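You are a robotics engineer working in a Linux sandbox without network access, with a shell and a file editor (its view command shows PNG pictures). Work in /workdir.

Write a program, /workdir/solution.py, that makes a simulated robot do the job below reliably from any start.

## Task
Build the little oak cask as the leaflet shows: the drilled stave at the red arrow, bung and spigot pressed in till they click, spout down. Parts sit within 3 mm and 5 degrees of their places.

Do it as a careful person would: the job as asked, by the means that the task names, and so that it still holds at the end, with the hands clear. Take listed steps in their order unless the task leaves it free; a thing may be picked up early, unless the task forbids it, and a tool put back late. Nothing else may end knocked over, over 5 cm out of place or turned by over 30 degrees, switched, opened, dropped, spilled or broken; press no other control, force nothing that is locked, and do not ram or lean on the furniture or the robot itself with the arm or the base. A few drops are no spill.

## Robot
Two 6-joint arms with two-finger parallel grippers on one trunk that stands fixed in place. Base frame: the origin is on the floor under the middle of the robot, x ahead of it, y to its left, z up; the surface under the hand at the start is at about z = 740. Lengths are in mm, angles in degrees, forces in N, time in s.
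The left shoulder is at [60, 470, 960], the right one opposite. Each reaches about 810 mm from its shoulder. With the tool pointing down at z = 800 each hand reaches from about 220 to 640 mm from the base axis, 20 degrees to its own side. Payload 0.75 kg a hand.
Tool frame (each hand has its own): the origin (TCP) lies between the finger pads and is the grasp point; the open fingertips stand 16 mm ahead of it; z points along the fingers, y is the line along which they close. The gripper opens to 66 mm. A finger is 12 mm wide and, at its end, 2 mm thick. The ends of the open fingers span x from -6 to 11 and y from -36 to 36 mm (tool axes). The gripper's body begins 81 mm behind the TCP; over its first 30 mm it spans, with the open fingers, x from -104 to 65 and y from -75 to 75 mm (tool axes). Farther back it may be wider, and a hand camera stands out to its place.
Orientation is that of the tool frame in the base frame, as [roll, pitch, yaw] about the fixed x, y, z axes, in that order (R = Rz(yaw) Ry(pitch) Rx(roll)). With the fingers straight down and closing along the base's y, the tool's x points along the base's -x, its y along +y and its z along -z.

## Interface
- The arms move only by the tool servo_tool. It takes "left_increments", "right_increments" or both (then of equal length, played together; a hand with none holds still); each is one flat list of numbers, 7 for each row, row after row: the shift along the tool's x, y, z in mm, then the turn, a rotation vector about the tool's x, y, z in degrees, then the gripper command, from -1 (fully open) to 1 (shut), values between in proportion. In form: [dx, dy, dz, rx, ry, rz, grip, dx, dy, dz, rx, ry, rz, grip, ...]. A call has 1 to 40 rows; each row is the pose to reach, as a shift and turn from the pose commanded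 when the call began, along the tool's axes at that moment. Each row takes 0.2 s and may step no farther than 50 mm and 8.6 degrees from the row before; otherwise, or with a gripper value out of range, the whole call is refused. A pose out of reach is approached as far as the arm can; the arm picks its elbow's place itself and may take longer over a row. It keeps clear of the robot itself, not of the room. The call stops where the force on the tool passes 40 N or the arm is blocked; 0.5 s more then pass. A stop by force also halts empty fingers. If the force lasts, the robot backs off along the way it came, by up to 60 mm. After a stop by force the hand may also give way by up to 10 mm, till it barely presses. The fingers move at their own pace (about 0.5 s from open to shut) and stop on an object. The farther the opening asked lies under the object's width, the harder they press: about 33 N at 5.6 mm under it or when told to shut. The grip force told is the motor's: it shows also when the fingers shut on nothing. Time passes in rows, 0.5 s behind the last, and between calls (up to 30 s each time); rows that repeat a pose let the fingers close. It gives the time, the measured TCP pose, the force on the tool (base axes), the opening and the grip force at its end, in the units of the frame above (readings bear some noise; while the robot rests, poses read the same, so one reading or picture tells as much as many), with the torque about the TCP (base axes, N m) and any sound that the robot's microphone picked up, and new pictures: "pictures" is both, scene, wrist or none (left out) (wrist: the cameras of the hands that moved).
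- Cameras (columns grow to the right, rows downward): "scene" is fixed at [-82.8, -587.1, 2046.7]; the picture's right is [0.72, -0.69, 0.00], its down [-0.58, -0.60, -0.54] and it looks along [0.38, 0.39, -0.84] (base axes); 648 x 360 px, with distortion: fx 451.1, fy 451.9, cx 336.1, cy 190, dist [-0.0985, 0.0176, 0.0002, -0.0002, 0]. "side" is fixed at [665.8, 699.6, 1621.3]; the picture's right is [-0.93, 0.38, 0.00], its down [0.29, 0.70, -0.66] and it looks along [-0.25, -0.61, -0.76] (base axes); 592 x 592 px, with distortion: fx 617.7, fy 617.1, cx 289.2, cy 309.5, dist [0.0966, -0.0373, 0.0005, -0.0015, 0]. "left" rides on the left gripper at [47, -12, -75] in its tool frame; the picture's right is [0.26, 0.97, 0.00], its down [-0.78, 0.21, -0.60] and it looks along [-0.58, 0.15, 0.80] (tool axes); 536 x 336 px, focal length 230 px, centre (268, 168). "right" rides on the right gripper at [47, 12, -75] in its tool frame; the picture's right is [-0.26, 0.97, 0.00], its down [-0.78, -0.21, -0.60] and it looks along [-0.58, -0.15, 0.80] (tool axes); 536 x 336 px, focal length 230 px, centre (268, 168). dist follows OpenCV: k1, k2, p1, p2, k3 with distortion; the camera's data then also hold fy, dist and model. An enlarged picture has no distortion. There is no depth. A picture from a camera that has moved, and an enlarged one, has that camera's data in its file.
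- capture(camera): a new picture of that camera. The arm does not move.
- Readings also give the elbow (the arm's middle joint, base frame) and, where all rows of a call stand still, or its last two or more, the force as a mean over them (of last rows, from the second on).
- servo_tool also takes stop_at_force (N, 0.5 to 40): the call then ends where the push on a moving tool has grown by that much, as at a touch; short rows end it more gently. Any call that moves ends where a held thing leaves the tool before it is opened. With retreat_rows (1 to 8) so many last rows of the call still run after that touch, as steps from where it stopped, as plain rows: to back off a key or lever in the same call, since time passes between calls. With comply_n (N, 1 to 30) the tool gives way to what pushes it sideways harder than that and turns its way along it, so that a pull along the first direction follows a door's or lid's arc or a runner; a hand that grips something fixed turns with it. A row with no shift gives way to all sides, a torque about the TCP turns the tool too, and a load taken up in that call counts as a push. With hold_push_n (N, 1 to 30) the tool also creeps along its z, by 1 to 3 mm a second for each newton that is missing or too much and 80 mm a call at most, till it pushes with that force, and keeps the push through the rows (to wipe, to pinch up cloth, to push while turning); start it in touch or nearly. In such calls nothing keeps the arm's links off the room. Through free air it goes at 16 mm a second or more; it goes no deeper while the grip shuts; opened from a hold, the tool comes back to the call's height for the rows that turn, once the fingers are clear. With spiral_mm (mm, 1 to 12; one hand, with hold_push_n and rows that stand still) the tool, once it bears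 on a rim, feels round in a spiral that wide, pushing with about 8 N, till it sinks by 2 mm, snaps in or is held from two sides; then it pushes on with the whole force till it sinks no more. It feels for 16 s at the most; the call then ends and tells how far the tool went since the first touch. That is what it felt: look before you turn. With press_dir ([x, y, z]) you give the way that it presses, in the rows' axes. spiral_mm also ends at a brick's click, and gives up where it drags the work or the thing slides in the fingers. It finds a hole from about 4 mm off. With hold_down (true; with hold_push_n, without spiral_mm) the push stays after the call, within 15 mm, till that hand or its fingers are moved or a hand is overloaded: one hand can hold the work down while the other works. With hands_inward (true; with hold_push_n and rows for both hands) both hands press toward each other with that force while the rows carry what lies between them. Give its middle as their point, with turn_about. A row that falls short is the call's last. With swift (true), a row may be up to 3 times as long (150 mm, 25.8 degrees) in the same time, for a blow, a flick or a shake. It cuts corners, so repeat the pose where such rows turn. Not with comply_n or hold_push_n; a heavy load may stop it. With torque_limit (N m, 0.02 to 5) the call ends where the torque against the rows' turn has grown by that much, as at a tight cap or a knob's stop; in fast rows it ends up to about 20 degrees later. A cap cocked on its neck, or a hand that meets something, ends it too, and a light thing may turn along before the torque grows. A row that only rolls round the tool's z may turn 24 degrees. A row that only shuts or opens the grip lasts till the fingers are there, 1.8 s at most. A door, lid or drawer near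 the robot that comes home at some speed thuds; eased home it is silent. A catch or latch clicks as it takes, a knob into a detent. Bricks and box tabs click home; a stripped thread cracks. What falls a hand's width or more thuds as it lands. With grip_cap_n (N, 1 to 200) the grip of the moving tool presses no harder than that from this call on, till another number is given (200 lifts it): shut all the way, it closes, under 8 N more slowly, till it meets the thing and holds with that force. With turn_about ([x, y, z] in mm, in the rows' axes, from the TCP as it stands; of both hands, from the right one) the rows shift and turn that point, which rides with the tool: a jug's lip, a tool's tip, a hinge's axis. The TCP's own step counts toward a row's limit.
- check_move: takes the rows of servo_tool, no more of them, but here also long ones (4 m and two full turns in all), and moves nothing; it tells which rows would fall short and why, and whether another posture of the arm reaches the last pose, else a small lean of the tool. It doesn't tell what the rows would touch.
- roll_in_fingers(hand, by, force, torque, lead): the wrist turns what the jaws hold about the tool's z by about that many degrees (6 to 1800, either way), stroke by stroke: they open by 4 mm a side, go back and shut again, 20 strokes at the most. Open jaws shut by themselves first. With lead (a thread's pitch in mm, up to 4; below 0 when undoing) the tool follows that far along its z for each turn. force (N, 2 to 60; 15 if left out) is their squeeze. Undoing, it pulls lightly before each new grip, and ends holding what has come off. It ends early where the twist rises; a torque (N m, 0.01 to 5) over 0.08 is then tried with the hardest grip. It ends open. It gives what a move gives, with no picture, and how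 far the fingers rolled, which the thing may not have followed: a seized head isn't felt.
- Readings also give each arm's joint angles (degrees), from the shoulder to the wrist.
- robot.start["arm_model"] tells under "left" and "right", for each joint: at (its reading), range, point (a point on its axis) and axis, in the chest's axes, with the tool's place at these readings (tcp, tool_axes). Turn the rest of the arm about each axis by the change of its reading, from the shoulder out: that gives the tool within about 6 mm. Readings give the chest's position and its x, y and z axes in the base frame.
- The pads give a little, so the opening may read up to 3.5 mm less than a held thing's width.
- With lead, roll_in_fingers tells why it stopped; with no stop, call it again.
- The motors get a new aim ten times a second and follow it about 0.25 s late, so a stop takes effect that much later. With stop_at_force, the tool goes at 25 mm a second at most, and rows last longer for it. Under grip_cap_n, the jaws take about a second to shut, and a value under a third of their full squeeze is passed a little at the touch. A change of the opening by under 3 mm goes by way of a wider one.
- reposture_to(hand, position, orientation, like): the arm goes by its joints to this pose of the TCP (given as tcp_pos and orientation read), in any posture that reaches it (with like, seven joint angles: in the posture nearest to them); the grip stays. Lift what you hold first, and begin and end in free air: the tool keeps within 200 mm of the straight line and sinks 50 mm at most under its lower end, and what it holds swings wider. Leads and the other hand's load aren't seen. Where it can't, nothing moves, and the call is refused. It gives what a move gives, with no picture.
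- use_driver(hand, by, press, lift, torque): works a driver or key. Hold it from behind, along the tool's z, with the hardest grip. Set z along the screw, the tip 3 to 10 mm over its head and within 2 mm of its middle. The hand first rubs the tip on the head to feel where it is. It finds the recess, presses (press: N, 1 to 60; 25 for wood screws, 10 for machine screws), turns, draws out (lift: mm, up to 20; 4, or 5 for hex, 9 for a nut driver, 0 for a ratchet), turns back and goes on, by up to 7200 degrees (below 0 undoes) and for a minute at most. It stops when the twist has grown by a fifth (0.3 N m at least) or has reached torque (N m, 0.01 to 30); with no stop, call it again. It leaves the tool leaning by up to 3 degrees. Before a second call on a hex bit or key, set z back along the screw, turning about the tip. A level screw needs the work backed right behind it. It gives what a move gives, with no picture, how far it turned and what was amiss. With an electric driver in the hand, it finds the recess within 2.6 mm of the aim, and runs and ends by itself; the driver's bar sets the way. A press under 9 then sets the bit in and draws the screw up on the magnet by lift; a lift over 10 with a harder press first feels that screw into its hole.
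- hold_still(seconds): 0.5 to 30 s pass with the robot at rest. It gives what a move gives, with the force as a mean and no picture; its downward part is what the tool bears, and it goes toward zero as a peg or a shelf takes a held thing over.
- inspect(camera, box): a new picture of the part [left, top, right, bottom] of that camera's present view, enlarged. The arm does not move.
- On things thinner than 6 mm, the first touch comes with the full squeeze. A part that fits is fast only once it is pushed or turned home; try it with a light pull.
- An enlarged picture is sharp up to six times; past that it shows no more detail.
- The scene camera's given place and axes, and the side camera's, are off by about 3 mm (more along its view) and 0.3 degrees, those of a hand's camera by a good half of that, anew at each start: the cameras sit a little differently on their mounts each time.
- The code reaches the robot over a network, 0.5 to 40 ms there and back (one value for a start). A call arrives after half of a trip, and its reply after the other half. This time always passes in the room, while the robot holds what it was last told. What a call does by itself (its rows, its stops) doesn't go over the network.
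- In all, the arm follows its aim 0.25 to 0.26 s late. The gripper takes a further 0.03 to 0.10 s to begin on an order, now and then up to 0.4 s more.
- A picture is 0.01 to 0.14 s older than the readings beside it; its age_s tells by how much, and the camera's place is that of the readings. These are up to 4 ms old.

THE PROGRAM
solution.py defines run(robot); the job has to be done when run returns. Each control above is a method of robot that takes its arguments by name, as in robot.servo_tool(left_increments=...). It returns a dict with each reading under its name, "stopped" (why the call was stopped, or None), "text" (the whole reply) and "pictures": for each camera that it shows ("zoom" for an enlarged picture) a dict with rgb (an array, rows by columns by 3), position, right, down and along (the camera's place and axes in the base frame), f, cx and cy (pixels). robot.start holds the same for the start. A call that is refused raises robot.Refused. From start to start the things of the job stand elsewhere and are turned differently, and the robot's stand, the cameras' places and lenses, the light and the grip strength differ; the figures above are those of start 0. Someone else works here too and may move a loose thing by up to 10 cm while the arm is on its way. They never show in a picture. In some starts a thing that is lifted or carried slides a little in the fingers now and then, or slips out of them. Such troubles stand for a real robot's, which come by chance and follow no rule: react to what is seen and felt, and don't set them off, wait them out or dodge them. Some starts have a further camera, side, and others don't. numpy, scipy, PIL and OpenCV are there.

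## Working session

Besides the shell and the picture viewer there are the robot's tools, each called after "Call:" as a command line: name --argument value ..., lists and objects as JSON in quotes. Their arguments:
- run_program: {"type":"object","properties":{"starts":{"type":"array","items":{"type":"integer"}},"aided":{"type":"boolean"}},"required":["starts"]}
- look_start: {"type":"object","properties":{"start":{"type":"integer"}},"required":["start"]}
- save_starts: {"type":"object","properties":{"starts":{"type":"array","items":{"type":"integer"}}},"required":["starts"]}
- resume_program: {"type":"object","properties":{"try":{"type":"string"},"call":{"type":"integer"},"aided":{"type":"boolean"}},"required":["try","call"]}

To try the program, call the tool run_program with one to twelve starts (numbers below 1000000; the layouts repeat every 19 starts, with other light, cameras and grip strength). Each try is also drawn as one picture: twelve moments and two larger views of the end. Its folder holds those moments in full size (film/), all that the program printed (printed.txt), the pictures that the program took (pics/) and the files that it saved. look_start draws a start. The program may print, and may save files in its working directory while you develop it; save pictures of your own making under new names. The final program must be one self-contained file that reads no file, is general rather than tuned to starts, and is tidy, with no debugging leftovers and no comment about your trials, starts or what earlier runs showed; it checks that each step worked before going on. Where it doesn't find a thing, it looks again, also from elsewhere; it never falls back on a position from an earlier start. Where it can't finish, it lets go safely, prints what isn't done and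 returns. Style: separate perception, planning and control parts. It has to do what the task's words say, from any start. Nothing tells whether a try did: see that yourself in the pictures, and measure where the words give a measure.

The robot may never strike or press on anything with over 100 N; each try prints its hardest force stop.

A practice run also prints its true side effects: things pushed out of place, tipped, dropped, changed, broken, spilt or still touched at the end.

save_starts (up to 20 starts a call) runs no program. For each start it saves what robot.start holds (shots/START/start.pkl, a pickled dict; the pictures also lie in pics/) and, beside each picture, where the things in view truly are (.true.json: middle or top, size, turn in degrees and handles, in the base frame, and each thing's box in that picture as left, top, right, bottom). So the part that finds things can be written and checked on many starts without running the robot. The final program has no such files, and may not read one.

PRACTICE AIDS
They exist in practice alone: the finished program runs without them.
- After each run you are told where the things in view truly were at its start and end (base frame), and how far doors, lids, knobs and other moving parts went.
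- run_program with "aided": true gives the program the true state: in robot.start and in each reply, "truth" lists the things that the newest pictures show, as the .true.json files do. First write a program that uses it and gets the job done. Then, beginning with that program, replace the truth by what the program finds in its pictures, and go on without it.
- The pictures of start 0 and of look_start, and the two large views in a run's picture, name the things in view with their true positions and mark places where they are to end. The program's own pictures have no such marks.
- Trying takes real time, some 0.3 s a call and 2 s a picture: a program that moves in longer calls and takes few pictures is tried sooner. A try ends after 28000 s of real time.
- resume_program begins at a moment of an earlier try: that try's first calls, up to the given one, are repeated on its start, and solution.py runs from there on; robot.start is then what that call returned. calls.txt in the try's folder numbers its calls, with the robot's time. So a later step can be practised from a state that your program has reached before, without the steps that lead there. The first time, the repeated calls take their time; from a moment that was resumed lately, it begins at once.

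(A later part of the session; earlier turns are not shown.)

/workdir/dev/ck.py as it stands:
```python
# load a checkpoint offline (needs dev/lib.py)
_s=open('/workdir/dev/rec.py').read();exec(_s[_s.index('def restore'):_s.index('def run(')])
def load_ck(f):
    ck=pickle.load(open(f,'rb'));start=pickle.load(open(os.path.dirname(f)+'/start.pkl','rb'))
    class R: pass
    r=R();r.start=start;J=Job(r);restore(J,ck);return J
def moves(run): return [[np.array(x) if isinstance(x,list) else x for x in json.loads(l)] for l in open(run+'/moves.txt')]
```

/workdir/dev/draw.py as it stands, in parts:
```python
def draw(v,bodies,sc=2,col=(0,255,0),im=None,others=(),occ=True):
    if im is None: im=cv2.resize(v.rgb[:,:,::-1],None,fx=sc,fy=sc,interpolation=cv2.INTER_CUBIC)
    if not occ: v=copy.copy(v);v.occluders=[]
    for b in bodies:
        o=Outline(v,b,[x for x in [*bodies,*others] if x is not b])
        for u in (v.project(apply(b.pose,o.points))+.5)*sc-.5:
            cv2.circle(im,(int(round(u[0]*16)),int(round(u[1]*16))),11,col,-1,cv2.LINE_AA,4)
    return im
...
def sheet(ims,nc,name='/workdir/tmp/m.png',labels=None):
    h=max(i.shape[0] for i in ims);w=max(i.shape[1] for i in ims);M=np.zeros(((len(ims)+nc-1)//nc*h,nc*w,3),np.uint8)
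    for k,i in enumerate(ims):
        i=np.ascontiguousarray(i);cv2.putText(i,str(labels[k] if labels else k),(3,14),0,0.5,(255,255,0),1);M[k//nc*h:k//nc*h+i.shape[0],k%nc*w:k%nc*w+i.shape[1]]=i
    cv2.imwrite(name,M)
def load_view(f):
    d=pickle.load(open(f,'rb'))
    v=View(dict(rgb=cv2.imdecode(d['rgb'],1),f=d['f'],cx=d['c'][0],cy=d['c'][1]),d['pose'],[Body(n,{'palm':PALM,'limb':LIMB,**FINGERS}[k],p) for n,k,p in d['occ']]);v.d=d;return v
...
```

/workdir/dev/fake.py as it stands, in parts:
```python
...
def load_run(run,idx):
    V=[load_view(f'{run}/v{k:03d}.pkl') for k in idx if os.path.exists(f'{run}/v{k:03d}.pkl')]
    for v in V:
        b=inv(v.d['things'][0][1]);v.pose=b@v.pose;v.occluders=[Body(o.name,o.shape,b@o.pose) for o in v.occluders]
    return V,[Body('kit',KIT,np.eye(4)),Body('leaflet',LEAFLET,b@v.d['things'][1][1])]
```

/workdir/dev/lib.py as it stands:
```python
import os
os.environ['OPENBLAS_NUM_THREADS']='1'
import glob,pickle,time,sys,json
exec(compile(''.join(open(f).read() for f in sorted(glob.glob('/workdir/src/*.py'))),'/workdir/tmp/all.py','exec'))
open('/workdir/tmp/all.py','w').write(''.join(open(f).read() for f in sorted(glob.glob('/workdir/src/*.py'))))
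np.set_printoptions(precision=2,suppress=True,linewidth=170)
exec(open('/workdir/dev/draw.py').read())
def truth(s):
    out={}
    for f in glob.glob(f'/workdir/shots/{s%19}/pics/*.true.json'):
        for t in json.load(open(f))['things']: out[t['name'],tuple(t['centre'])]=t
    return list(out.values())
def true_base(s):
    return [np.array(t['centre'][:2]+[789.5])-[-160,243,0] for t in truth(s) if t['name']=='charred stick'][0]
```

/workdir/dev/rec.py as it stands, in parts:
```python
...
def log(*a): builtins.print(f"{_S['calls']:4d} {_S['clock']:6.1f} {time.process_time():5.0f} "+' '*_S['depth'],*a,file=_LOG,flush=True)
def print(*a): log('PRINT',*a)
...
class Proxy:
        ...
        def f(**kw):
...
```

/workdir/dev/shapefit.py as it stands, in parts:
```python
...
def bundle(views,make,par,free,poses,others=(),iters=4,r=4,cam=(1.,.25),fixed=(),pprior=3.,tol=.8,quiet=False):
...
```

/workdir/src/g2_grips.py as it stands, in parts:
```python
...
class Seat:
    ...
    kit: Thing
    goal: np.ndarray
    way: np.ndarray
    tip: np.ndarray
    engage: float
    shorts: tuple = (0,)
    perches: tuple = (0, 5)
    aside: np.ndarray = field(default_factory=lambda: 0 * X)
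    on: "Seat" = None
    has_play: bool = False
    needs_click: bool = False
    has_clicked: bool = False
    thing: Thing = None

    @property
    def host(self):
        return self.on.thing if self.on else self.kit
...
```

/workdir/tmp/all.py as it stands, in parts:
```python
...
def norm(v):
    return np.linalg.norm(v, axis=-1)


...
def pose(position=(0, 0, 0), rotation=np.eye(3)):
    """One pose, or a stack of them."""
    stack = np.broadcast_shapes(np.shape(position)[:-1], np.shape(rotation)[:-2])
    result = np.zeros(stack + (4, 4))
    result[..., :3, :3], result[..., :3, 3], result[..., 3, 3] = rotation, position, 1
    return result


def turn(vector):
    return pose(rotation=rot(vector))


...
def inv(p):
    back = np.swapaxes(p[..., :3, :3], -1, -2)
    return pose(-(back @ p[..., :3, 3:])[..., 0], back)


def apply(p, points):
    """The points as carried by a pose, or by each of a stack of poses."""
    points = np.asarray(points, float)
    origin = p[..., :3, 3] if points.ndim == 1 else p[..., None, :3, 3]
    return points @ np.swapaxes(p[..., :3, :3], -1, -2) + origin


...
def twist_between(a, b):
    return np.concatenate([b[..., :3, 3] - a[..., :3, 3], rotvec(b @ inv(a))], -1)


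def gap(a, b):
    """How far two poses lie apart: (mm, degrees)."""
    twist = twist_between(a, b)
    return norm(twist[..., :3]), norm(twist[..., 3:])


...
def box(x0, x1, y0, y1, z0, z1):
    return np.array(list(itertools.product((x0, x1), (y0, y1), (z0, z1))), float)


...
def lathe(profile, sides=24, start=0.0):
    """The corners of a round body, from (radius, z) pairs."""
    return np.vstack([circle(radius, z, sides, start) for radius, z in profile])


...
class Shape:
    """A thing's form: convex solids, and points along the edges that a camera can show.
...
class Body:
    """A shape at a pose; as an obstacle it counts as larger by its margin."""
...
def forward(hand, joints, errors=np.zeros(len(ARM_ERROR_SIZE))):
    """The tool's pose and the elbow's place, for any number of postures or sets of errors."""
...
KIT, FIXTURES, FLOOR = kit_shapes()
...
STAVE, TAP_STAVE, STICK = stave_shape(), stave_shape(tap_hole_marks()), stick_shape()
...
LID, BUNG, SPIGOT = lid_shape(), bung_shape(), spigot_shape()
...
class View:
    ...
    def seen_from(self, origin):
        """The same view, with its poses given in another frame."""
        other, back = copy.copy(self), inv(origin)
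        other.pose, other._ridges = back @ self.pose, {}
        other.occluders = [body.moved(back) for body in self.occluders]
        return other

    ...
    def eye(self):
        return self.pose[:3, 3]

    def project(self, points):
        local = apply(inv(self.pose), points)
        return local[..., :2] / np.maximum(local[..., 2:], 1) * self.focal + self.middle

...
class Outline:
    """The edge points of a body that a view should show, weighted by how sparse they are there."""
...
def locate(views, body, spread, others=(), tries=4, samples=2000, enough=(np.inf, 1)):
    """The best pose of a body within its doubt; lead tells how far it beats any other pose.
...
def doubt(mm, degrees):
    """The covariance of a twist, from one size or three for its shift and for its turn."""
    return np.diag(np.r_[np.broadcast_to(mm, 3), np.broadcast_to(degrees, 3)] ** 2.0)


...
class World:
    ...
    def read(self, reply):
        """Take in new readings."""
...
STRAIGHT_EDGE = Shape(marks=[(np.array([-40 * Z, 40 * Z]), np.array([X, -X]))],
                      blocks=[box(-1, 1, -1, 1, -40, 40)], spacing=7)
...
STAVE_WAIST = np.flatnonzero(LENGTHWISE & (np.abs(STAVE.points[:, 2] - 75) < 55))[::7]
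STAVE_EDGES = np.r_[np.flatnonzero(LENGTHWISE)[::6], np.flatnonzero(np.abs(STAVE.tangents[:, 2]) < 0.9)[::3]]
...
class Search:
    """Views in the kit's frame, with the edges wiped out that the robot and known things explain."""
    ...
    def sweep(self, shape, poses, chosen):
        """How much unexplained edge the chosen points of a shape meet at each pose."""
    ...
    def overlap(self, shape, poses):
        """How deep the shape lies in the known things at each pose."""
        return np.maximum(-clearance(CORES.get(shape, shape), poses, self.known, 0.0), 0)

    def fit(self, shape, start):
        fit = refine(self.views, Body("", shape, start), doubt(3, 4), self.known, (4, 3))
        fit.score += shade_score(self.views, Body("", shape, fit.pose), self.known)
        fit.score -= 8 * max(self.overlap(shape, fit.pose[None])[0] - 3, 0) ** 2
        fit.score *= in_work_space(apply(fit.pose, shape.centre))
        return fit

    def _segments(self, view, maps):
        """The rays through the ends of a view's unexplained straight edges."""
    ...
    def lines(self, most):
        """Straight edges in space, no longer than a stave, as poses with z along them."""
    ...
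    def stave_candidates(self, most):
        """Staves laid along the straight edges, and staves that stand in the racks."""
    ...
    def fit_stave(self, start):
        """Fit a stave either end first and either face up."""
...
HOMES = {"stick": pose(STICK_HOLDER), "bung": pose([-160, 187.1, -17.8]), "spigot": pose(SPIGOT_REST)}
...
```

```bash
cd /workdir && cat > tmp/sp3.py <<'E'
exec(open('/workdir/dev/lib.py').read());exec(open('/workdir/dev/shapefit.py').read())
V=[]
for r,vs in (('2',(150,151,152,153,154,155,156,157)),('3',(69,70,71,72,73)),('13',(53,54,55,56)),('17',(52,53,54,55,63,64,65,66,67))):
    for a in vs:
        v=load_view(f'runs/021_start{r}/v{a:03d}.pkl');kit=[p for n,p,h in v.d['things'] if n=='kit'][0]
        V.append(v.seen_from(kit))
def rbox(x0,x1,y0,y1,z0,z1,r):
    a=np.radians([15,45,75]);arc=np.c_[np.cos(a),np.sin(a)]/np.cos(np.radians(15))
    pts=[np.roll([c,s,0],k) for c,s in arc for k in range(3)]
    pts=np.array(pts)*r
    lo,hi=np.array([x0,y0,z0])+r,np.array([x1,y1,z1])-r
    return np.vstack([np.where(np.array(sg)>0,hi,lo)+pts*sg for sg in itertools.product((1,-1),repeat=3)])
def make(P):
    plug=apply(turn(90*Y),lathe([(P['pr'],0),(P['pr'],P['pl']),(P['pt'],P['pe'])],16))
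    B=(lambda *a:rbox(*a)) if P['r'] else (lambda *a:box(*a[:6]))
    s=[B(P['x0'],0,-P['w'],P['w'],P['z0'],P['z1'],P['r']),plug,B(P['h0'],P['h1'],-P['hw'],P['hw'],P['hz0'],P['hz1'],P['hr']),lathe([(P['sr'],-7.4),(P['st'],P['sz'])],16)+P['sx']*X]
    if P['nr']: s.append(lathe([(P['nr'],7),(P['nr'],14)],16)+P['nx']*X)
    return [Shape(s,spacing=2)]
P0=dict(pr=4.8,pl=9.6,pt=3.8,pe=13,r=0,x0=-39.1,w=7.5,z0=-7.4,z1=7.7,h0=-32.2,h1=-7,hw=2.7,hz0=13.8,hz1=21.7,hr=1,sr=4.8,st=3.9,sz=-23.8,sx=-31,nr=0,nx=-19.6)
K=[Body('k',KIT,np.eye(4))]
def ev(P,tag):
    sh=make(P)[0];F=[locate([v],Body('',sh,HOMES['spigot']),doubt(1.5,1.5),K) for v in V]
    z=np.array([v.focal>300 for v in V]);S=np.array([[f.score,f.share,f.lead] for f in F])
    print(tag,len(sh.points),'zoom',S[z].mean(0),S[z].min(0),'whole',S[~z].mean(0),S[~z].min(0),'dev',np.mean([gap(f.pose,HOMES['spigot']) for f in F],0))
if __name__=='__main__':
    ev(P0,'now');ev(dict(P0,nr=3),'neck')
    for r in (0.8,1.3,1.8): ev(dict(P0,r=r,nr=3),f'r{r}')
    P=dict(P0,r=1.3,nr=3);Z_=[v for v in V if v.focal>300]
    for k in range(2):
        b=bundle(Z_,make,P,[k for k in P if k not in('r','hr')],[HOMES['spigot'].copy()],K,cam=(1.5,.4),r=3);print(b[0].pose)
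    ev(P,'fitted')
E
python tmp/sp3.py
```

```text
now 544 zoom [46.25  0.56 43.76] [25.49  0.44  8.16] whole [23.32  0.51 22.46] [9.66 0.39 9.75] dev [1.1  1.14]
neck 608 zoom [46.14  0.56 46.97] [26.63  0.45 27.31] whole [23.18  0.51 23.69] [9.1  0.4  9.63] dev [1.09 1.13]
r0.8 980 zoom [40.76  0.61 39.85] [24.21  0.51 24.02] whole [18.75  0.51 16.54] [5.93 0.38 0.56] dev [1.06 1.32]
r1.3 968 zoom [41.08  0.62 38.54] [21.4   0.49  7.37] whole [19.16  0.51 18.03] [6.66 0.35 0.7 ] dev [0.97 1.27]
r1.8 968 zoom [41.14  0.63 38.25] [23.67  0.52 10.19] whole [19.2   0.52 18.04] [6.05 0.38 0.1 ] dev [1.3 1.4]
0.602 {'pr': 4.76, 'pl': 9.88, 'pt': 3.51, 'pe': 13.53, 'x0': -39.33, 'w': 7.6, 'z0': -7.46, 'z1': 7.83, 'h0': -32.19, 'h1': -6.84, 'hw': 2.86, 'hz0': 13.46, 'hz1': 22.17, 'sr': 4.87, 'st': 3.88, 'sz': -23.94, 'sx': -30.73, 'nr': 3.41, 'nx': -19.59}
[[   1.      0.      0.   -134.38]
 [  -0.      1.      0.01   -0.03]
 [  -0.     -0.01    1.    -10.95]
 [   0.      0.      0.      1.  ]]
0.569 {'pr': 4.79, 'pl': 9.89, 'pt': 3.69, 'pe': 13.56, 'x0': -39.32, 'w': 7.64, 'z0': -7.62, 'z1': 8.13, 'h0': -32.26, 'h1': -6.79, 'hw': 2.85, 'hz0': 13.36, 'hz1': 22.27, 'sr': 4.96, 'st': 3.84, 'sz': -24.26, 'sx': -30.68, 'nr': 3.34, 'nx': -19.54}
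[[   1.     -0.      0.   -134.24]
 [   0.      1.      0.01   -0.03]
 [  -0.     -0.01    1.    -11.51]
 [   0.      0.      0.      1.  ]]
fitted 968 zoom [44.34  0.65 41.45] [21.97  0.49  7.3 ] whole [19.26  0.52 18.42] [6.67 0.4  4.67] dev [1.23 1.29]
```

```bash
cd /workdir && cat > tmp/sp4.py <<'E'
__name__='x';exec(open('/workdir/tmp/sp3.py').read())
P1=dict(P0,r=1.3,nr=3.3,pl=9.8,pt=3.6,pe=13.3,x0=-39.3,w=7.6,z0=-7.6,z1=7.7,h0=-32.2,h1=-6.8,hw=2.85,hz0=13.3,hz1=22,sr=4.9,st=3.85,sz=-24,sx=-30.7)
for v in V[:13]:
    kit=[p for n,p,h in v.d['things'] if n=='kit'][0];sp=[inv(kit)@p for n,p,h in v.d['things'] if n=='spigot']
    s=f'{v.focal:.0f} '
    for sh in (SPIGOT,make(P1)[0]):
      for st,d in ((HOMES['spigot'],doubt(1.5,1.5)),(sp[0] if sp else HOMES['spigot'],doubt(4,5))):
        f=locate([v],Body('',sh,st),d,K);s+=f'| {f.score:3.0f} {f.share:.2f} {twist_between(HOMES["spigot"],f.pose).round(1)}'
    print(s, twist_between(HOMES['spigot'],sp[0]).round(1) if sp else '')
E
python tmp/sp4.py
```

```text
Traceback (most recent call last):
  File "/workdir/tmp/sp4.py", line 1, in <module>
    __name__='x';exec(open('/workdir/tmp/sp3.py').read())
                 ~~~~^^^^^^^^^^^^^^^^^^^^^^^^^^^^^^^^^^^^
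  File "<string>", line 1, in <module>
  File "<string>", line 4, in <module>
  File "/workdir/tmp/all.py", line 1511, in <module>
    @dataclass(eq=False)
     ~~~~~~~~~^^^^^^^^^^
AttributeError: 'NoneType' object has no attribute '__dict__'. Did you mean: '__dir__'?
```

```bash
cd /workdir && sed -i 's/    on: "Seat" = None/    on: object = None/' src/g2_grips.py && sed -i "s/^if __name__=='__main__':/if len(sys.argv)>1:/" tmp/sp3.py && sed -i "s/^__name__='x';//" tmp/sp4.py && python tmp/sp4.py
```

```text
230 |  31 0.54 [ 0.3 -0.9  0.  -1.5  0.1  0.3]|  25 0.51 [ -0.   -6.6  -9.9 101.5   1.1  -9.9]|  19 0.49 [ 0.4 -0.5  0.7 -0.2 -0.   0.3]|  13 0.43 [  0.8  -3.5  -4.6 100.7  -0.   -6.1] [ 1.1 -2.6 -3.  89.1  0.6 -3. ]
487 |  46 0.54 [ 0.6 -0.4  0.1 -0.8 -0.4  1. ]|  23 0.40 [ -1.   -2.3  -4.2 101.5   0.7  -4.5]|  37 0.57 [ 0.6  0.   0.6 -0.3 -0.   0.8]|  13 0.38 [  0.5  -0.5  -0.2 104.3   0.3  -2.4] [ 1.3 -2.6 -3.  89.1  0.6 -3. ]
230 |  12 0.39 [ 0.6 -0.3  0.8  0.   0.2 -0.7]|   5 0.32 [ 0.8 -2.3 -2.8 96.3  1.4 -2.1]|  10 0.39 [ 0.9 -0.8  0.2  0.3  0.3 -0.7]|  -2 0.23 [ 1.  -2.3 -2.2 92.9  2.1 -0.5] [ 1.3 -2.5 -3.  89.1  0.6 -3. ]
518 |  25 0.44 [ 1.1 -0.1  0.6 -0.8 -0.8 -1. ]|  15 0.35 [ 0.9 -0.   0.8 98.8  0.7 -2.4]|  24 0.51 [ 1.2  0.   0.4 -1.1 -0.2 -0.7]|   8 0.33 [ 1.   0.3  1.4 95.3 -0.5 -0.7] [ 1.3 -2.5 -3.  89.1  0.6 -3. ]
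230 |  19 0.53 [ 0.8  0.3 -0.2 -0.7 -0.3  0.7]|   6 0.33 [ 3.8  1.1 -3.6 91.4 -1.5  1.8]|  15 0.53 [ 0.8  0.3 -0.1 -0.1  0.3  0.8]|   2 0.29 [ 0.8  0.8  0.6 84.3  1.9 -1.4] [ 1.3 -2.5 -3.  89.1  0.6 -3. ]
560 |  54 0.55 [ 0.3  0.2  0.5  0.2 -0.   0.5]|   6 0.29 [ 4.4  1.3 -4.2 83.2 -2.6  0.7]|  44 0.62 [0.4 0.2 0.1 0.3 0.3 0.3]|  13 0.36 [ 0.7  0.4 -0.1 89.   0.9 -0.3] [ 1.3 -2.5 -3.  89.1  0.6 -3. ]
230 |  24 0.50 [ 0.1 -0.7 -1.3 -1.1 -0.3  0.3]|  11 0.36 [ 0.8 -2.6  1.6 81.  -1.  -0.2]|  20 0.49 [-0.  -0.4 -1.  -1.9 -0.2 -0. ]|  10 0.36 [ 0.6 -2.6  1.1 80.6 -0.5 -0.5] [ 1.3 -2.5 -3.  89.1  0.6 -3. ]
440 |  40 0.59 [ 0.1 -0.4 -0.9 -1.8 -0.1 -0.1]|  14 0.35 [-0.1 -0.7 -0.9 90.6  0.2  0.7]|  39 0.64 [-0.3 -0.3 -1.4 -1.8 -0.9 -0.2]|  15 0.37 [-0.2 -0.6 -1.  92.9 -1.5  2.2] [ 1.3 -2.5 -3.  89.1  0.6 -3. ]
230 |  25 0.57 [ 0.   0.2  0.2 -0.6  0.3 -0.6]|  10 0.36 [-0.6 -0.1  1.9 84.  -1.4  1.4]|  28 0.59 [ 0.   0.2  0.1 -1.1  0.6 -0.4]|  11 0.37 [-0.5 -0.2  0.1 83.6 -2.7  1.9] [ 0.2 -0.3  0.1 85.1  0.3  1.6]
519 |  43 0.65 [ 0.4 -0.5 -0.3 -1.8  0.3 -0.2]|  26 0.42 [ 0.2 -0.4  0.3 88.2 -1.6  0.9]|  44 0.70 [ 0.5 -0.5 -0.6 -1.9  0.1 -0.3]|  22 0.43 [ 0.5 -0.5 -0.5 89.   0.3 -0.9] [ 0.1 -0.6  0.7 85.  -1.1  1.1]
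230 |  30 0.59 [ 0.5 -0.1  0.1 -0.9 -0.1 -0.4]|  29 0.49 [ 0.   0.1  1.5 92.9 -3.8  2. ]|  26 0.54 [ 0.1  0.   0.1 -0.8  0.1 -0.9]|  16 0.41 [-0.   0.1 -1.6 86.7 -6.2  3.5] [ 0.  -0.4  1.1 86.3 -1.7  1. ]
486 |  57 0.65 [-0.5 -0.6  2.6 -0.4  0.3  0.3]|  36 0.49 [-0.  -0.   1.1 93.3 -2.6  1.2]|  51 0.76 [-0.3 -0.4  1.9 -1.5  0.4  0.1]|  27 0.47 [ 0.4  0.1 -0.9 92.2 -1.9  0.5] [-0.  -0.2  1.  87.6 -2.3  1.6]
230 |  41 0.64 [-0.5 -0.3 -0.5 -0.6  0.9  0.3]|  21 0.41 [-0.4 -0.5 -1.5 93.6 -0.9  1.6]|  24 0.58 [-0.5 -0.  -0.  -0.6  0.6  0.3]|  13 0.39 [-0.3 -0.7 -1.3 95.8  0.5 -1.1] [-0.2 -0.2  1.2 88.1 -1.2  0.8]
```

```bash
cd /workdir && grep -n "== CK tap" -A14 runs/021_start7/log.txt | cut -c1-210 | head -64; python - <<'E'
exec(open('/workdir/dev/lib.py').read());exec(open('/workdir/dev/ck.py').read())
import re
L=open('runs/021_start7/log.txt').read().split('\n')
c=[int(l.split()[0]) for l in L if "come up" in l][0]
for m in moves('runs/021_start7'):
    if c-7<=m[0]<=c: print(m[0],m[1],forward(m[1],m[3])[0][:3,3],forward(m[1],m[4])[0][:3,3],m[4],m[5],m[7])
E
```

```text
52:  59  178.7    53  == CK tap stave S(180) seated 0
53-  59  178.7    53  find_tap_stave
54-  61  187.6    54   v30 left f230 | kit 166/0.65/166 d3.0,0.3 | stave 72/0.69/14 d1.8,0.8
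55-  62  187.6    54   v31 left f497 | kit 96/0.63/96 d0.7,0.2 | stave 116/0.76/116 d0.1,0.2
56-  64  196.7    54   v32 left f230 | kit 160/0.72/160 d1.4,0.1 | stave 90/0.67/90 d0.6,0.2
57-  65  196.7    60  check_on tap stave@[-71. 190.  48.]
58-  65  196.7    60   v33 left f560 | kit 131/0.78/131 d0.3,0.0 | stave 88/0.70/89 d0.1,0.1
59-  67  204.8    61   v34 left f230 | kit 184/0.72/184 d1.4,0.1 | tap s 60/0.58/61 d0.3,0.7
60-  68  204.8    63  take tap stave@[-71. 190.  47.] G(right,w9,o28,c0.1,f284,p[ -2.   0. 135.],y[-1. -0.  0.],z[ 0.   -0.87 -0.5 ])
61-  68  204.8    63   v35 left f613 | kit 125/0.78/125 d0.5,0.1 | tap s 112/0.66/114 d0.5,0.4
62-  71  217.1    64   v36 right f230 | kit 172/0.67/172 d1.5,0.3 | tap s 37/0.59/37 d0.9,0.6
63-  73  219.2    64   v37 right f230 | kit 105/0.67/105 d1.4,0.2 | tap s 35/0.59/35 d0.5,0.2
64-  75  222.3    64   grip right 0.0 -> 8.1 F [-6.9, -6.0, 1.4]
65-  79  228.2    64   grip right 27.5 -> 27.1 F [-5.7, -5.4, 0.5]
66-  80  230.6    64  PRINT Setback: the tap stave doesn't come up.
--
80:  95  275.7    77  == CK tap stave S(180) seated 0
81-  95  275.7    77  find_tap_stave
82-  97  292.7    77   v45 left f230 | kit 408/0.75/408 d2.4,0.2 | stave 68/0.68/68 d1.2,1.3
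83-  98  292.7    78   v46 left f512 | kit 148/0.70/148 d0.3,0.1 | stave 112/0.78/112 d0.6,0.1
84- 100  301.5    78   v47 left f230 | kit 244/0.76/244 d0.6,0.1 | stave 68/0.60/68 d0.4,0.2
85- 101  301.5    83  check_on tap stave@[-71. 190.  48.]
86- 101  301.5    83   v48 left f594 | kit 83/0.75/83 d0.1,0.0 | stave 73/0.67/73 d0.1,0.0
87- 103  309.7    83   v49 left f230 | kit 142/0.77/142 d0.7,0.1 | tap s 48/0.52/48 d0.4,0.5
88- 104  309.7    86  take tap stave@[-71. 190.  47.] G(right,w12,o30,c0.3,f214,p[ -1.   0. 110.],y[1. 0. 0.],z[ 0.   -0.87 -0.5 ])
89- 104  309.7    86   v50 left f447 | kit 110/0.78/110 d0.4,0.0 | tap s 75/0.56/75 d0.2,0.2
90- 107  321.9    86   v51 right f230 | kit 37/0.58/37 d0.8,0.1 | tap s 47/0.69/47 d2.2,0.8
91- 109  324.2    86   v52 right f230 | kit 36/0.56/36 d0.6,0.1 | tap s 51/0.70/51 d0.6,0.3
92- 111  327.6    87   grip right 0.0 -> 10.5 F [-7.0, -7.4, 1.8]
93- 115  333.6    87   grip right 30.1 -> 30.7 F [-4.3, -3.5, 0.5]
94- 116  336.0    87  PRINT Setback: the tap stave doesn't come up.
--
106: 130  369.0    93  == CK tap stave S(180) seated 0
107- 130  369.0    93  find_tap_stave
108- 132  378.8    94   v60 left f230 | kit 307/0.74/307 d1.5,0.1 | stave 47/0.56/46 d0.4,0.1
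109- 133  378.8    94   v61 left f622 | kit 105/0.68/105 d0.5,0.0 | stave 95/0.66/95 d0.6,0.5
110- 135  387.9    94   v62 left f230 | kit 137/0.68/137 d1.2,0.2 | stave 65/0.66/65 d0.6,0.4
111- 136  387.9   100  check_on tap stave@[-71. 191.  46.]
112- 136  387.9   100   v63 left f716 | kit 90/0.69/90 d0.6,0.1 | stave 76/0.70/78 d0.5,0.5
113- 138  395.9   100   v64 left f230 | kit 105/0.78/105 d1.1,0.1 | tap s 129/0.75/129 d1.0,0.8
114- 139  395.9   103  take tap stave@[-71. 191.  47.] G(right,w12,o30,c0.8,f143,p[-1.  0. 86.],y[-1. -0.  0.],z[ 0.   -0.87 -0.5 ])
115- 139  395.9   103   v65 left f492 | kit 87/0.75/87 d0.8,0.1 | tap s 122/0.72/122 d0.5,0.2
116- 142  407.7   103   v66 right f230 | kit 155/0.64/155 d0.8,0.1 | tap s 54/0.70/54 d1.1,1.0
117- 144  409.9   104   v67 right f230 | kit 86/0.59/86 d0.4,0.1 | tap s 53/0.68/53 d0.6,0.4
118- 146  413.2   104   grip right 0.0 -> 10.8 F [-7.9, -8.3, 2.3]
119- 150  419.1   104   grip right 30.1 -> 30.7 F [1.8, 1.6, 1.4]
120- 151  421.5   104  PRINT Setback: the tap stave doesn't come up.
--
132: 165  459.6   110  == CK tap stave S(180) seated 0
133- 165  459.6   110  find_tap_stave
134- 167  470.6   111   v75 left f230 | kit 336/0.74/336 d1.9,0.2 | stave 59/0.59/61 d1.5,0.6
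135- 168  470.6   111   v76 left f483 | kit 131/0.72/131 d0.4,0.0 | stave 94/0.72/94 d1.0,0.3
136- 170  475.1   111   v77 left f230 | kit 130/0.73/130 d1.5,0.2 | stave 84/0.65/85 d0.8,0.2
137- 171  475.1   116  check_on tap stave@[-79. 180.  49.]
138- 171  475.1   117   v78 left f623 | kit 73/0.73/73 d0.3,0.1 | stave 109/0.71/109 d0.1,0.3
139- 173  484.7   117   v79 left f230 | kit 298/0.78/298 d1.2,0.2 | tap s 59/0.59/60 d1.0,0.5
140- 174  484.7   120  take tap stave@[-80. 180.  50.] G(right,w12,o30,c0.0,f216,p[ -1.   0. 110.],y[1. 0. 0.],z[ 0.   -0.71 -0.71])
141- 174  484.7   120   v80 left f623 | kit 70/0.80/70 d0.2,0.0 | tap s 123/0.70/124 d0.3,0.2
142- 177  497.2   120   v81 right f230 | kit 37/0.54/37 d1.0,0.1 | tap s 46/0.62/46 d2.2,1.0
143- 179  499.3   120   v82 right f230 | kit 38/0.53/38 d0.4,0.1 | tap s 48/0.64/48 d0.7,0.7
144- 181  502.7   120   grip right 0.0 -> 10.7 F [-7.2, -7.7, 1.6]
145- 185  508.4   121   grip right 30.1 -> 30.5 F [-0.4, 0.3, 1.9]
146- 186  510.7   121  PRINT Setback: the tap stave doesn't come up.
--
74 right [462.68 109.02 925.58] [463.3 104.2 908.7] [44.39 54.88 50.97 66.26 44.52 95.49] [-7.4 -8.5  0.7] 28.2
75 right [462.68 109.02 925.58] [463.4 105.  910.3] [44.39 54.95 50.72 66.51 44.61 95.62] [-6.9 -6.   1.4] 8.1
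76 right [464.21 107.37 964.38] [462.  103.9 924.6] [44.35 53.92 49.43 63.49 46.38 99.84] [ 0.2  0.2 -4.7] 8.1
77 right [463.69 106.24 917.56] [464.   104.4  909.91] [44.26 55.24 50.04 65.8  45.23 96.41] [1.7 0.8 2.6] 8.0
78 right [465.75 106.44 925.68] [463.99 104.6  910.  ] [44.25 55.32 49.92 65.92 45.32 96.25] [-6.3 -4.8  0.8] 8.0
79 right [465.75 106.44 925.68] [463.4 104.5 909.6] [44.25 55.35 49.89 65.8  45.51 96.25] [-5.7 -5.4  0.5] 27.1
80 right [464.88  52.67 957.27] [461.5  53.4 931.3] [40.49 44.84 65.72 70.27 46.89 88.39] [ 8.5  7.5 -2.6] 27.1
```

```bash
cd /workdir && grep -v "^ *[0-9]* *[0-9.]* *[0-9]* *v[0-9]" runs/021_start14/log.txt | cut -c1-150 | head -90; python - <<'E'
exec(open('/workdir/dev/lib.py').read())
b=true_base(14)
for t in truth(14): print(t['name'],np.array(t['centre'])-b,t.get('tilt'),t.get('yaw'))
E
```

```text
   3    3.4     3  TEXT left joints allow a turn about the tool's z of: [170.0, -170.0]
   6    7.5     3  TEXT right joints allow a turn about the tool's z of: [170.0, -170.0]
   8    7.5     5  add leaflet@[285.   0.  79.]
   9   14.0     6  TEXT left joints allow a turn about the tool's z of: [280.0, -60.0]
  14   29.3     8  TEXT right joints allow a turn about the tool's z of: [70.0, -270.0]
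  18   39.0     9  take_stock . . 4
  29   62.5    12   add spigot@[-147.    0.  -10.]
  29   62.5    14   add lid@[  -2. -162.  -32.]
  29   62.5    15   add iron hoop@[  72. -387.  -30.]
  29   62.5    17   add steel hoop@[-177. -119.  -32.]
  29   62.5    18   add brass hoop@[-144. -352.  -32.]
  29   62.5    18  take_stock . . 8
  49  124.4    23   add stick@[-160.  243.   24.]
  49  124.4    50   add stave@[-128.  453.  -34.]
  49  124.4    50   add stave@[121. 425. -41.]
  49  124.4    50   add stave@[-42. 290. -16.]
  49  124.4    50   add stave@[-71. 245.  48.]
  49  124.4    50   add stave@[105. 216. -33.]
  49  124.4    50   add stave@[ 35. 136.  46.]
  49  124.4    50   add stave@[-13. 326. -33.]
  49  124.4    50   add stave@[-93. 145.  -6.]
  49  124.4    50   add stave@[-30. 168. -32.]
  49  124.4    50  take_stock . . 3
  58  169.5    54   add bung@[-196.  150.  -30.]
  58  169.5    54  == CK bung S(0) seated 0
  58  169.5    55  PRINT Setback: no hand can reach the place of the bung.
  58  169.5    55  == CK bung S(0) seated 0
  58  169.5    55  PRINT Setback: no hand can reach the place of the bung.
  58  169.5    55  == CK bung S(0) seated 0
  58  169.5    55  PRINT Setback: no hand can reach the place of the bung.
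  58  169.5    55  == CK bung S(0) seated 0
  58  169.5    55  PRINT Setback: no hand can reach the place of the bung.
  58  169.5    55  == CK bung S(0) seated 0
  58  169.5    55  PRINT Setback: no hand can reach the place of the bung.
  58  169.5    55  == CK bung S(0) seated 0
  58  169.5    55  PRINT Setback: no hand can reach the place of the bung.
  58  169.5    55  == CK bung S(0) seated 0
  58  169.5    55  PRINT Setback: no hand can reach the place of the bung.
  58  169.5    55  == CK bung S(0) seated 0
  58  169.5    55  PRINT Setback: no hand can reach the place of the bung.
  58  169.5    55  == CK bung S(0) seated 0
  58  169.5    55  PRINT Setback: no hand can reach the place of the bung.
  58  169.5    55  == CK bung S(0) seated 0
  58  169.5    56  PRINT Setback: no hand can reach the place of the bung.
  58  169.5    56  == CK bung S(0) seated 0
  58  169.5    56  PRINT Setback: no hand can reach the place of the bung.
  58  169.5    56  == CK bung S(0) seated 0
  58  169.5    56  PRINT Setback: no hand can reach the place of the bung.
  58  169.5    56  == CK bung S(0) seated 0
  58  169.5    56  PRINT Setback: no hand can reach the place of the bung.
  58  169.5    56  == CK tap stave S(180) seated 0
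  58  169.5    56  find_tap_stave
 112  278.0    77  take_stock . . 6
 127  315.1    81   forget stave@[-31. 168. -32.]
 127  315.1    92  PRINT Setback: no tap stave is to be seen.
 127  315.1    92  == CK tap stave S(180) seated 0
 127  315.1    92  find_tap_stave
 175  427.4   110  take_stock . . 6
 191  460.1   123  PRINT Setback: no tap stave is to be seen.
 191  460.1   123  == CK tap stave S(180) seated 0
 191  460.1   123  find_tap_stave
 239  564.5   141  take_stock . . 6
 254  601.9   157  PRINT Setback: no tap stave is to be seen.
 254  601.9   157  == CK tap stave S(180) seated 0
 254  601.9   157  find_tap_stave
 302  722.0   177  take_stock . . 6
 318  763.8   179   forget spigot@[-147.   -0.  -10.]
 318  763.8   180   forget lid@[  -2. -162.  -32.]
 318  763.8   191  PRINT Setback: no tap stave is to be seen.
 318  763.8   191  == CK tap stave S(180) seated 0
 318  763.8   191  END 236 MB 1309 s {'capture': (108, 155), 'reposture_to': (2, 2), 'servo_tool': (123, 719), 'inspect': (85, 122)} 2 2 {'OPENBLAS_NU
tap stave [-63.  199.   48.5] 84 -90.0
oak stave [-93.  145.   -5.5] 75 -38.0
oak stave [-13.  326.  -33.5] 93 -174.0
oak stave [121.  424.  -40.5] 90 41.0
oak stave [105.  216.  -33.5] 92 -167.0
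oak stave [-31.  167.  -33.5] 93 -179.0
oak stave [ 34.  136.   46.5] 0 -90.0
oak stave [-128.   453.   -34.5] 94 12.0
oak stave [-42.  290.  -16.5] 93 83.0
oak stave [-71.  244.   46.5] 0 -90.0
iron hoop [  72.  -388.   -31.5] 7 -68.0
steel hoop [-177.  -119.   -31.5] 0 -71.0
brass hoop [-144.  -351.   -31.5] 0 -30.0
charred stick [-160.   243.    23.5] 0 -90.0
cask lid [  -1.  -162.   -23.5] 0 -103.0
cork bung [-194.   150.   -26.5] 65 -65.0
```

```bash
cd /workdir && grep -n "take_stock" -A11 runs/021_start14/log.txt | cut -c1-110 | sed -n 13,26p; cat > tmp/s14.py <<'E'
exec(open('/workdir/dev/lib.py').read());exec(open('/workdir/dev/fake.py').read())
V,K=load_run('runs/021_start14',range(int(sys.argv[1]),int(sys.argv[2])))
G=pickle.load(open('dev/gt14.pkl','rb'));B=[Body('s',STAVE,g) for g in G]
print(G[0]);ims=[]
for v in V:
    s=v.focal/norm(B[0].centre-v.eye);sc=400/(260*s);c=v.project(B[0].centre)
    im=draw(v,B[:1],sc=sc,others=B[1:]+K);u=((c+.5)*sc).astype(int)
    ims.append(cv2.copyMakeBorder(im,900,900,900,900,0)[u[1]+700:u[1]+1100,u[0]+700:u[0]+1100])
sheet(ims,4)
S=Search(V,K+B[1:]+[Body('stick',STICK,HOMES['stick'])])
f=S.fit(STAVE,G[0]);print(f.score,f.share,S.overlap(STAVE,f.pose[None]),twist_between(G[0],f.pose))
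P=S.stave_candidates(1);d=norm(apply(P,STAVE.centre)-B[0].centre);k=d.argsort()[:5];print(d[k],S.overlap(STAVE,P[k]),S.sweep(STAVE,P[k],STAVE_EDGES),np.sort(S.sweep(STAVE,P,STAVE_EDGES))[-8:])
for kk in k[:2]:f=S.fit_stave(P[kk]);print(f.score,f.share,twist_between(G[0],f.pose))
E
python tmp/s14.py 16 26
```

```text
26-  29   62.5    19   v14 side f2570 | kit 326/0.61/326 d0.9,0.1
27-  31   72.6    19   v15 left f230 | kit 157/0.55/157 d9.0,1.0
28-  33   76.8    19   v16 left f230 | kit 195/0.60/195 d1.4,0.2
29-  35   83.6    20   v17 left f230 | kit 118/0.52/118 d1.5,0.5
30-  37   88.3    20   v18 left f230 | kit 240/0.60/240 d4.4,0.3
31-  40  102.1    20   v19 left f230 | kit 60/0.48/61 d2.7,0.3
32-  42  109.6    21   v20 left f230 | kit 136/0.50/140 d0.9,0.2
33-  44  114.4    21   v21 left f230 | kit 211/0.56/211 d0.5,0.1
34-  46  121.0    21   v22 left f230 | kit 122/0.52/122 d1.3,0.2
35-  48  124.4    21   v23 scene f670 | kit 240/0.62/240 d0.3,0.1
36-  49  124.4    23   add stick@[-160.  243.   24.]
--
46:  49  124.4    50  take_stock . . 3
47-  49  124.4    51   v24 side f1574 | kit 451/0.60/451 d0.1,0.0
[[ -0.99   0.01   0.11 -68.86]
 [  0.    -0.99   0.12 191.84]
 [  0.12   0.12   0.99 -17.98]
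 [  0.     0.     0.     1.  ]]
141.0360725713274 0.5032154509191591 [0.] [ 0.69 -0.69 -0.01 -0.44 -0.39 -0.41]
[ 10.08  45.45  63.11  98.44 102.09] [4.32 4.02 6.86 0.62 5.21] [ 2.5   0.23 -0.54 -0.13 -2.6 ] [ 9.16  9.4   9.65 10.09 10.64 11.83 13.18 13.7 ]
-11.371012077785297 0.2433915994548778 [  -1.4    -2.95    0.29  -16.93  -14.48 -162.58]
119.8082221733145 0.6113128310359174 [-0.82 52.26 -3.49  6.56 -6.36 -0.35]
```

View /workdir/tmp/m.png

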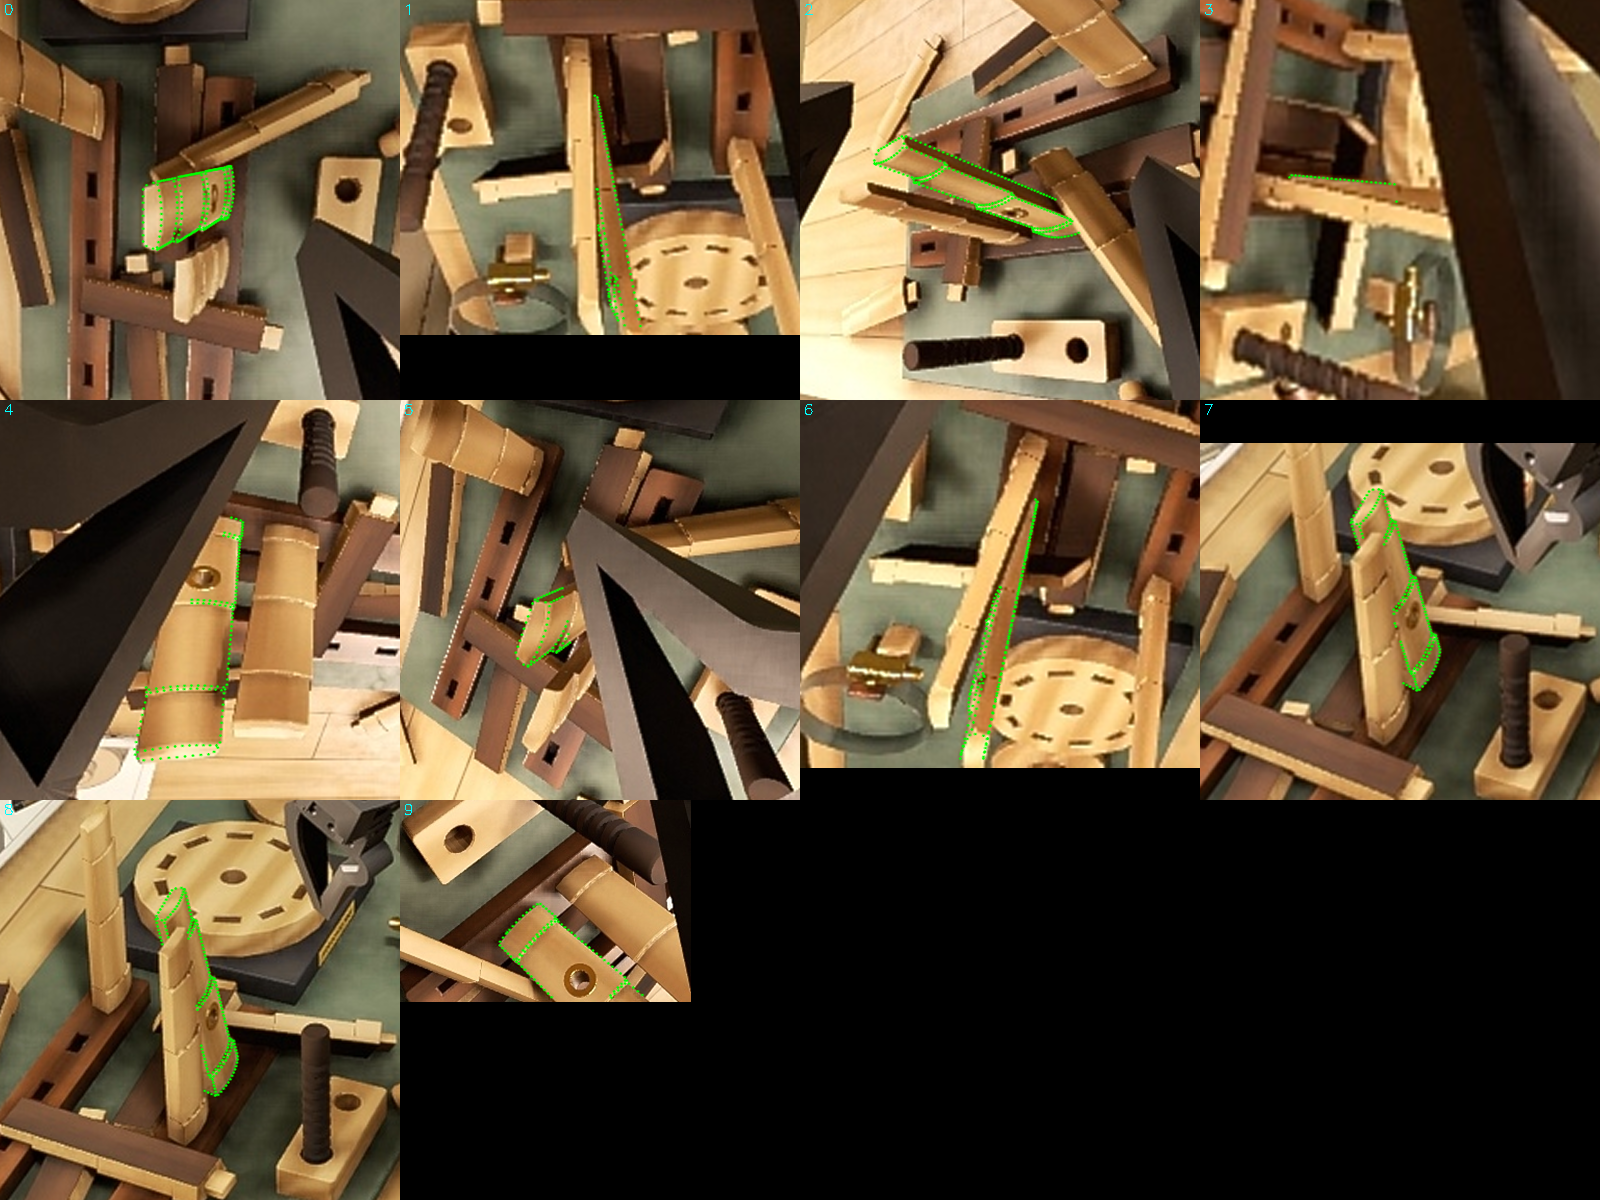

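```bash
cd /workdir && cat > tmp/s14b.py <<'E'
exec(open('/workdir/dev/lib.py').read());exec(open('/workdir/dev/fake.py').read())
V,K=load_run('runs/021_start14',range(15,25))
G=pickle.load(open('dev/gt14.pkl','rb'));B=[Body('s',STAVE,g) for g in G]
S=Search(V,K+B[1:]+[Body('stick',STICK,HOMES['stick'])])
f=S.fit(STAVE,G[0]);T=f.pose
print('true sweep',S.sweep(STAVE,T[None],STAVE_EDGES),S.sweep(STAVE,T[None],STAVE_WAIST))
L=S.lines(175);rel=inv(T)@L
near=(norm(rel[:,:2,3])<25)&(np.abs(rel[:,2,2])>.97)
print(len(L),np.flatnonzero(near),rel[near][:,:3,3],S.sweep(STRAIGHT_EDGE,L,slice(None))[[0,10,50,-1]])
for x,y in ((-7.1,14.2),(-7.1,-14.2),(3.5,17.6),(3.5,-17.6)):
    print(S.sweep(STRAIGHT_EDGE,(T@pose([x,y,75]))[None],slice(None)))
for v,m in zip(V,S.maps):
    r=S._segments(v,m);o=Outline(v,Body('',STAVE,T),K+B[1:]);print(len(r),len(o.points),v.eye)
E
python tmp/s14b.py
```

```text
true sweep [16.65] [3.36]
175 [113] [[ 2.19 16.82 96.9 ]] [13.8   7.13  4.31  3.34]
[1.21]
[1.16]
[2.81]
[1.08]
83 123 [-236.11  410.28  246.04]
109 217 [-100.76  203.86  363.39]
95 116 [-40.56 528.12 250.  ]
100 248 [-135.14   17.52  263.34]
90 28 [-37.57 709.83 237.25]
101 141 [-255.58  221.3   261.66]
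104 70 [-81.35 154.3  284.12]
93 146 [-28.   515.94 258.18]
110 185 [-406.68  845.26  700.66]
110 180 [-635.42 1434.77 1107.51]
```

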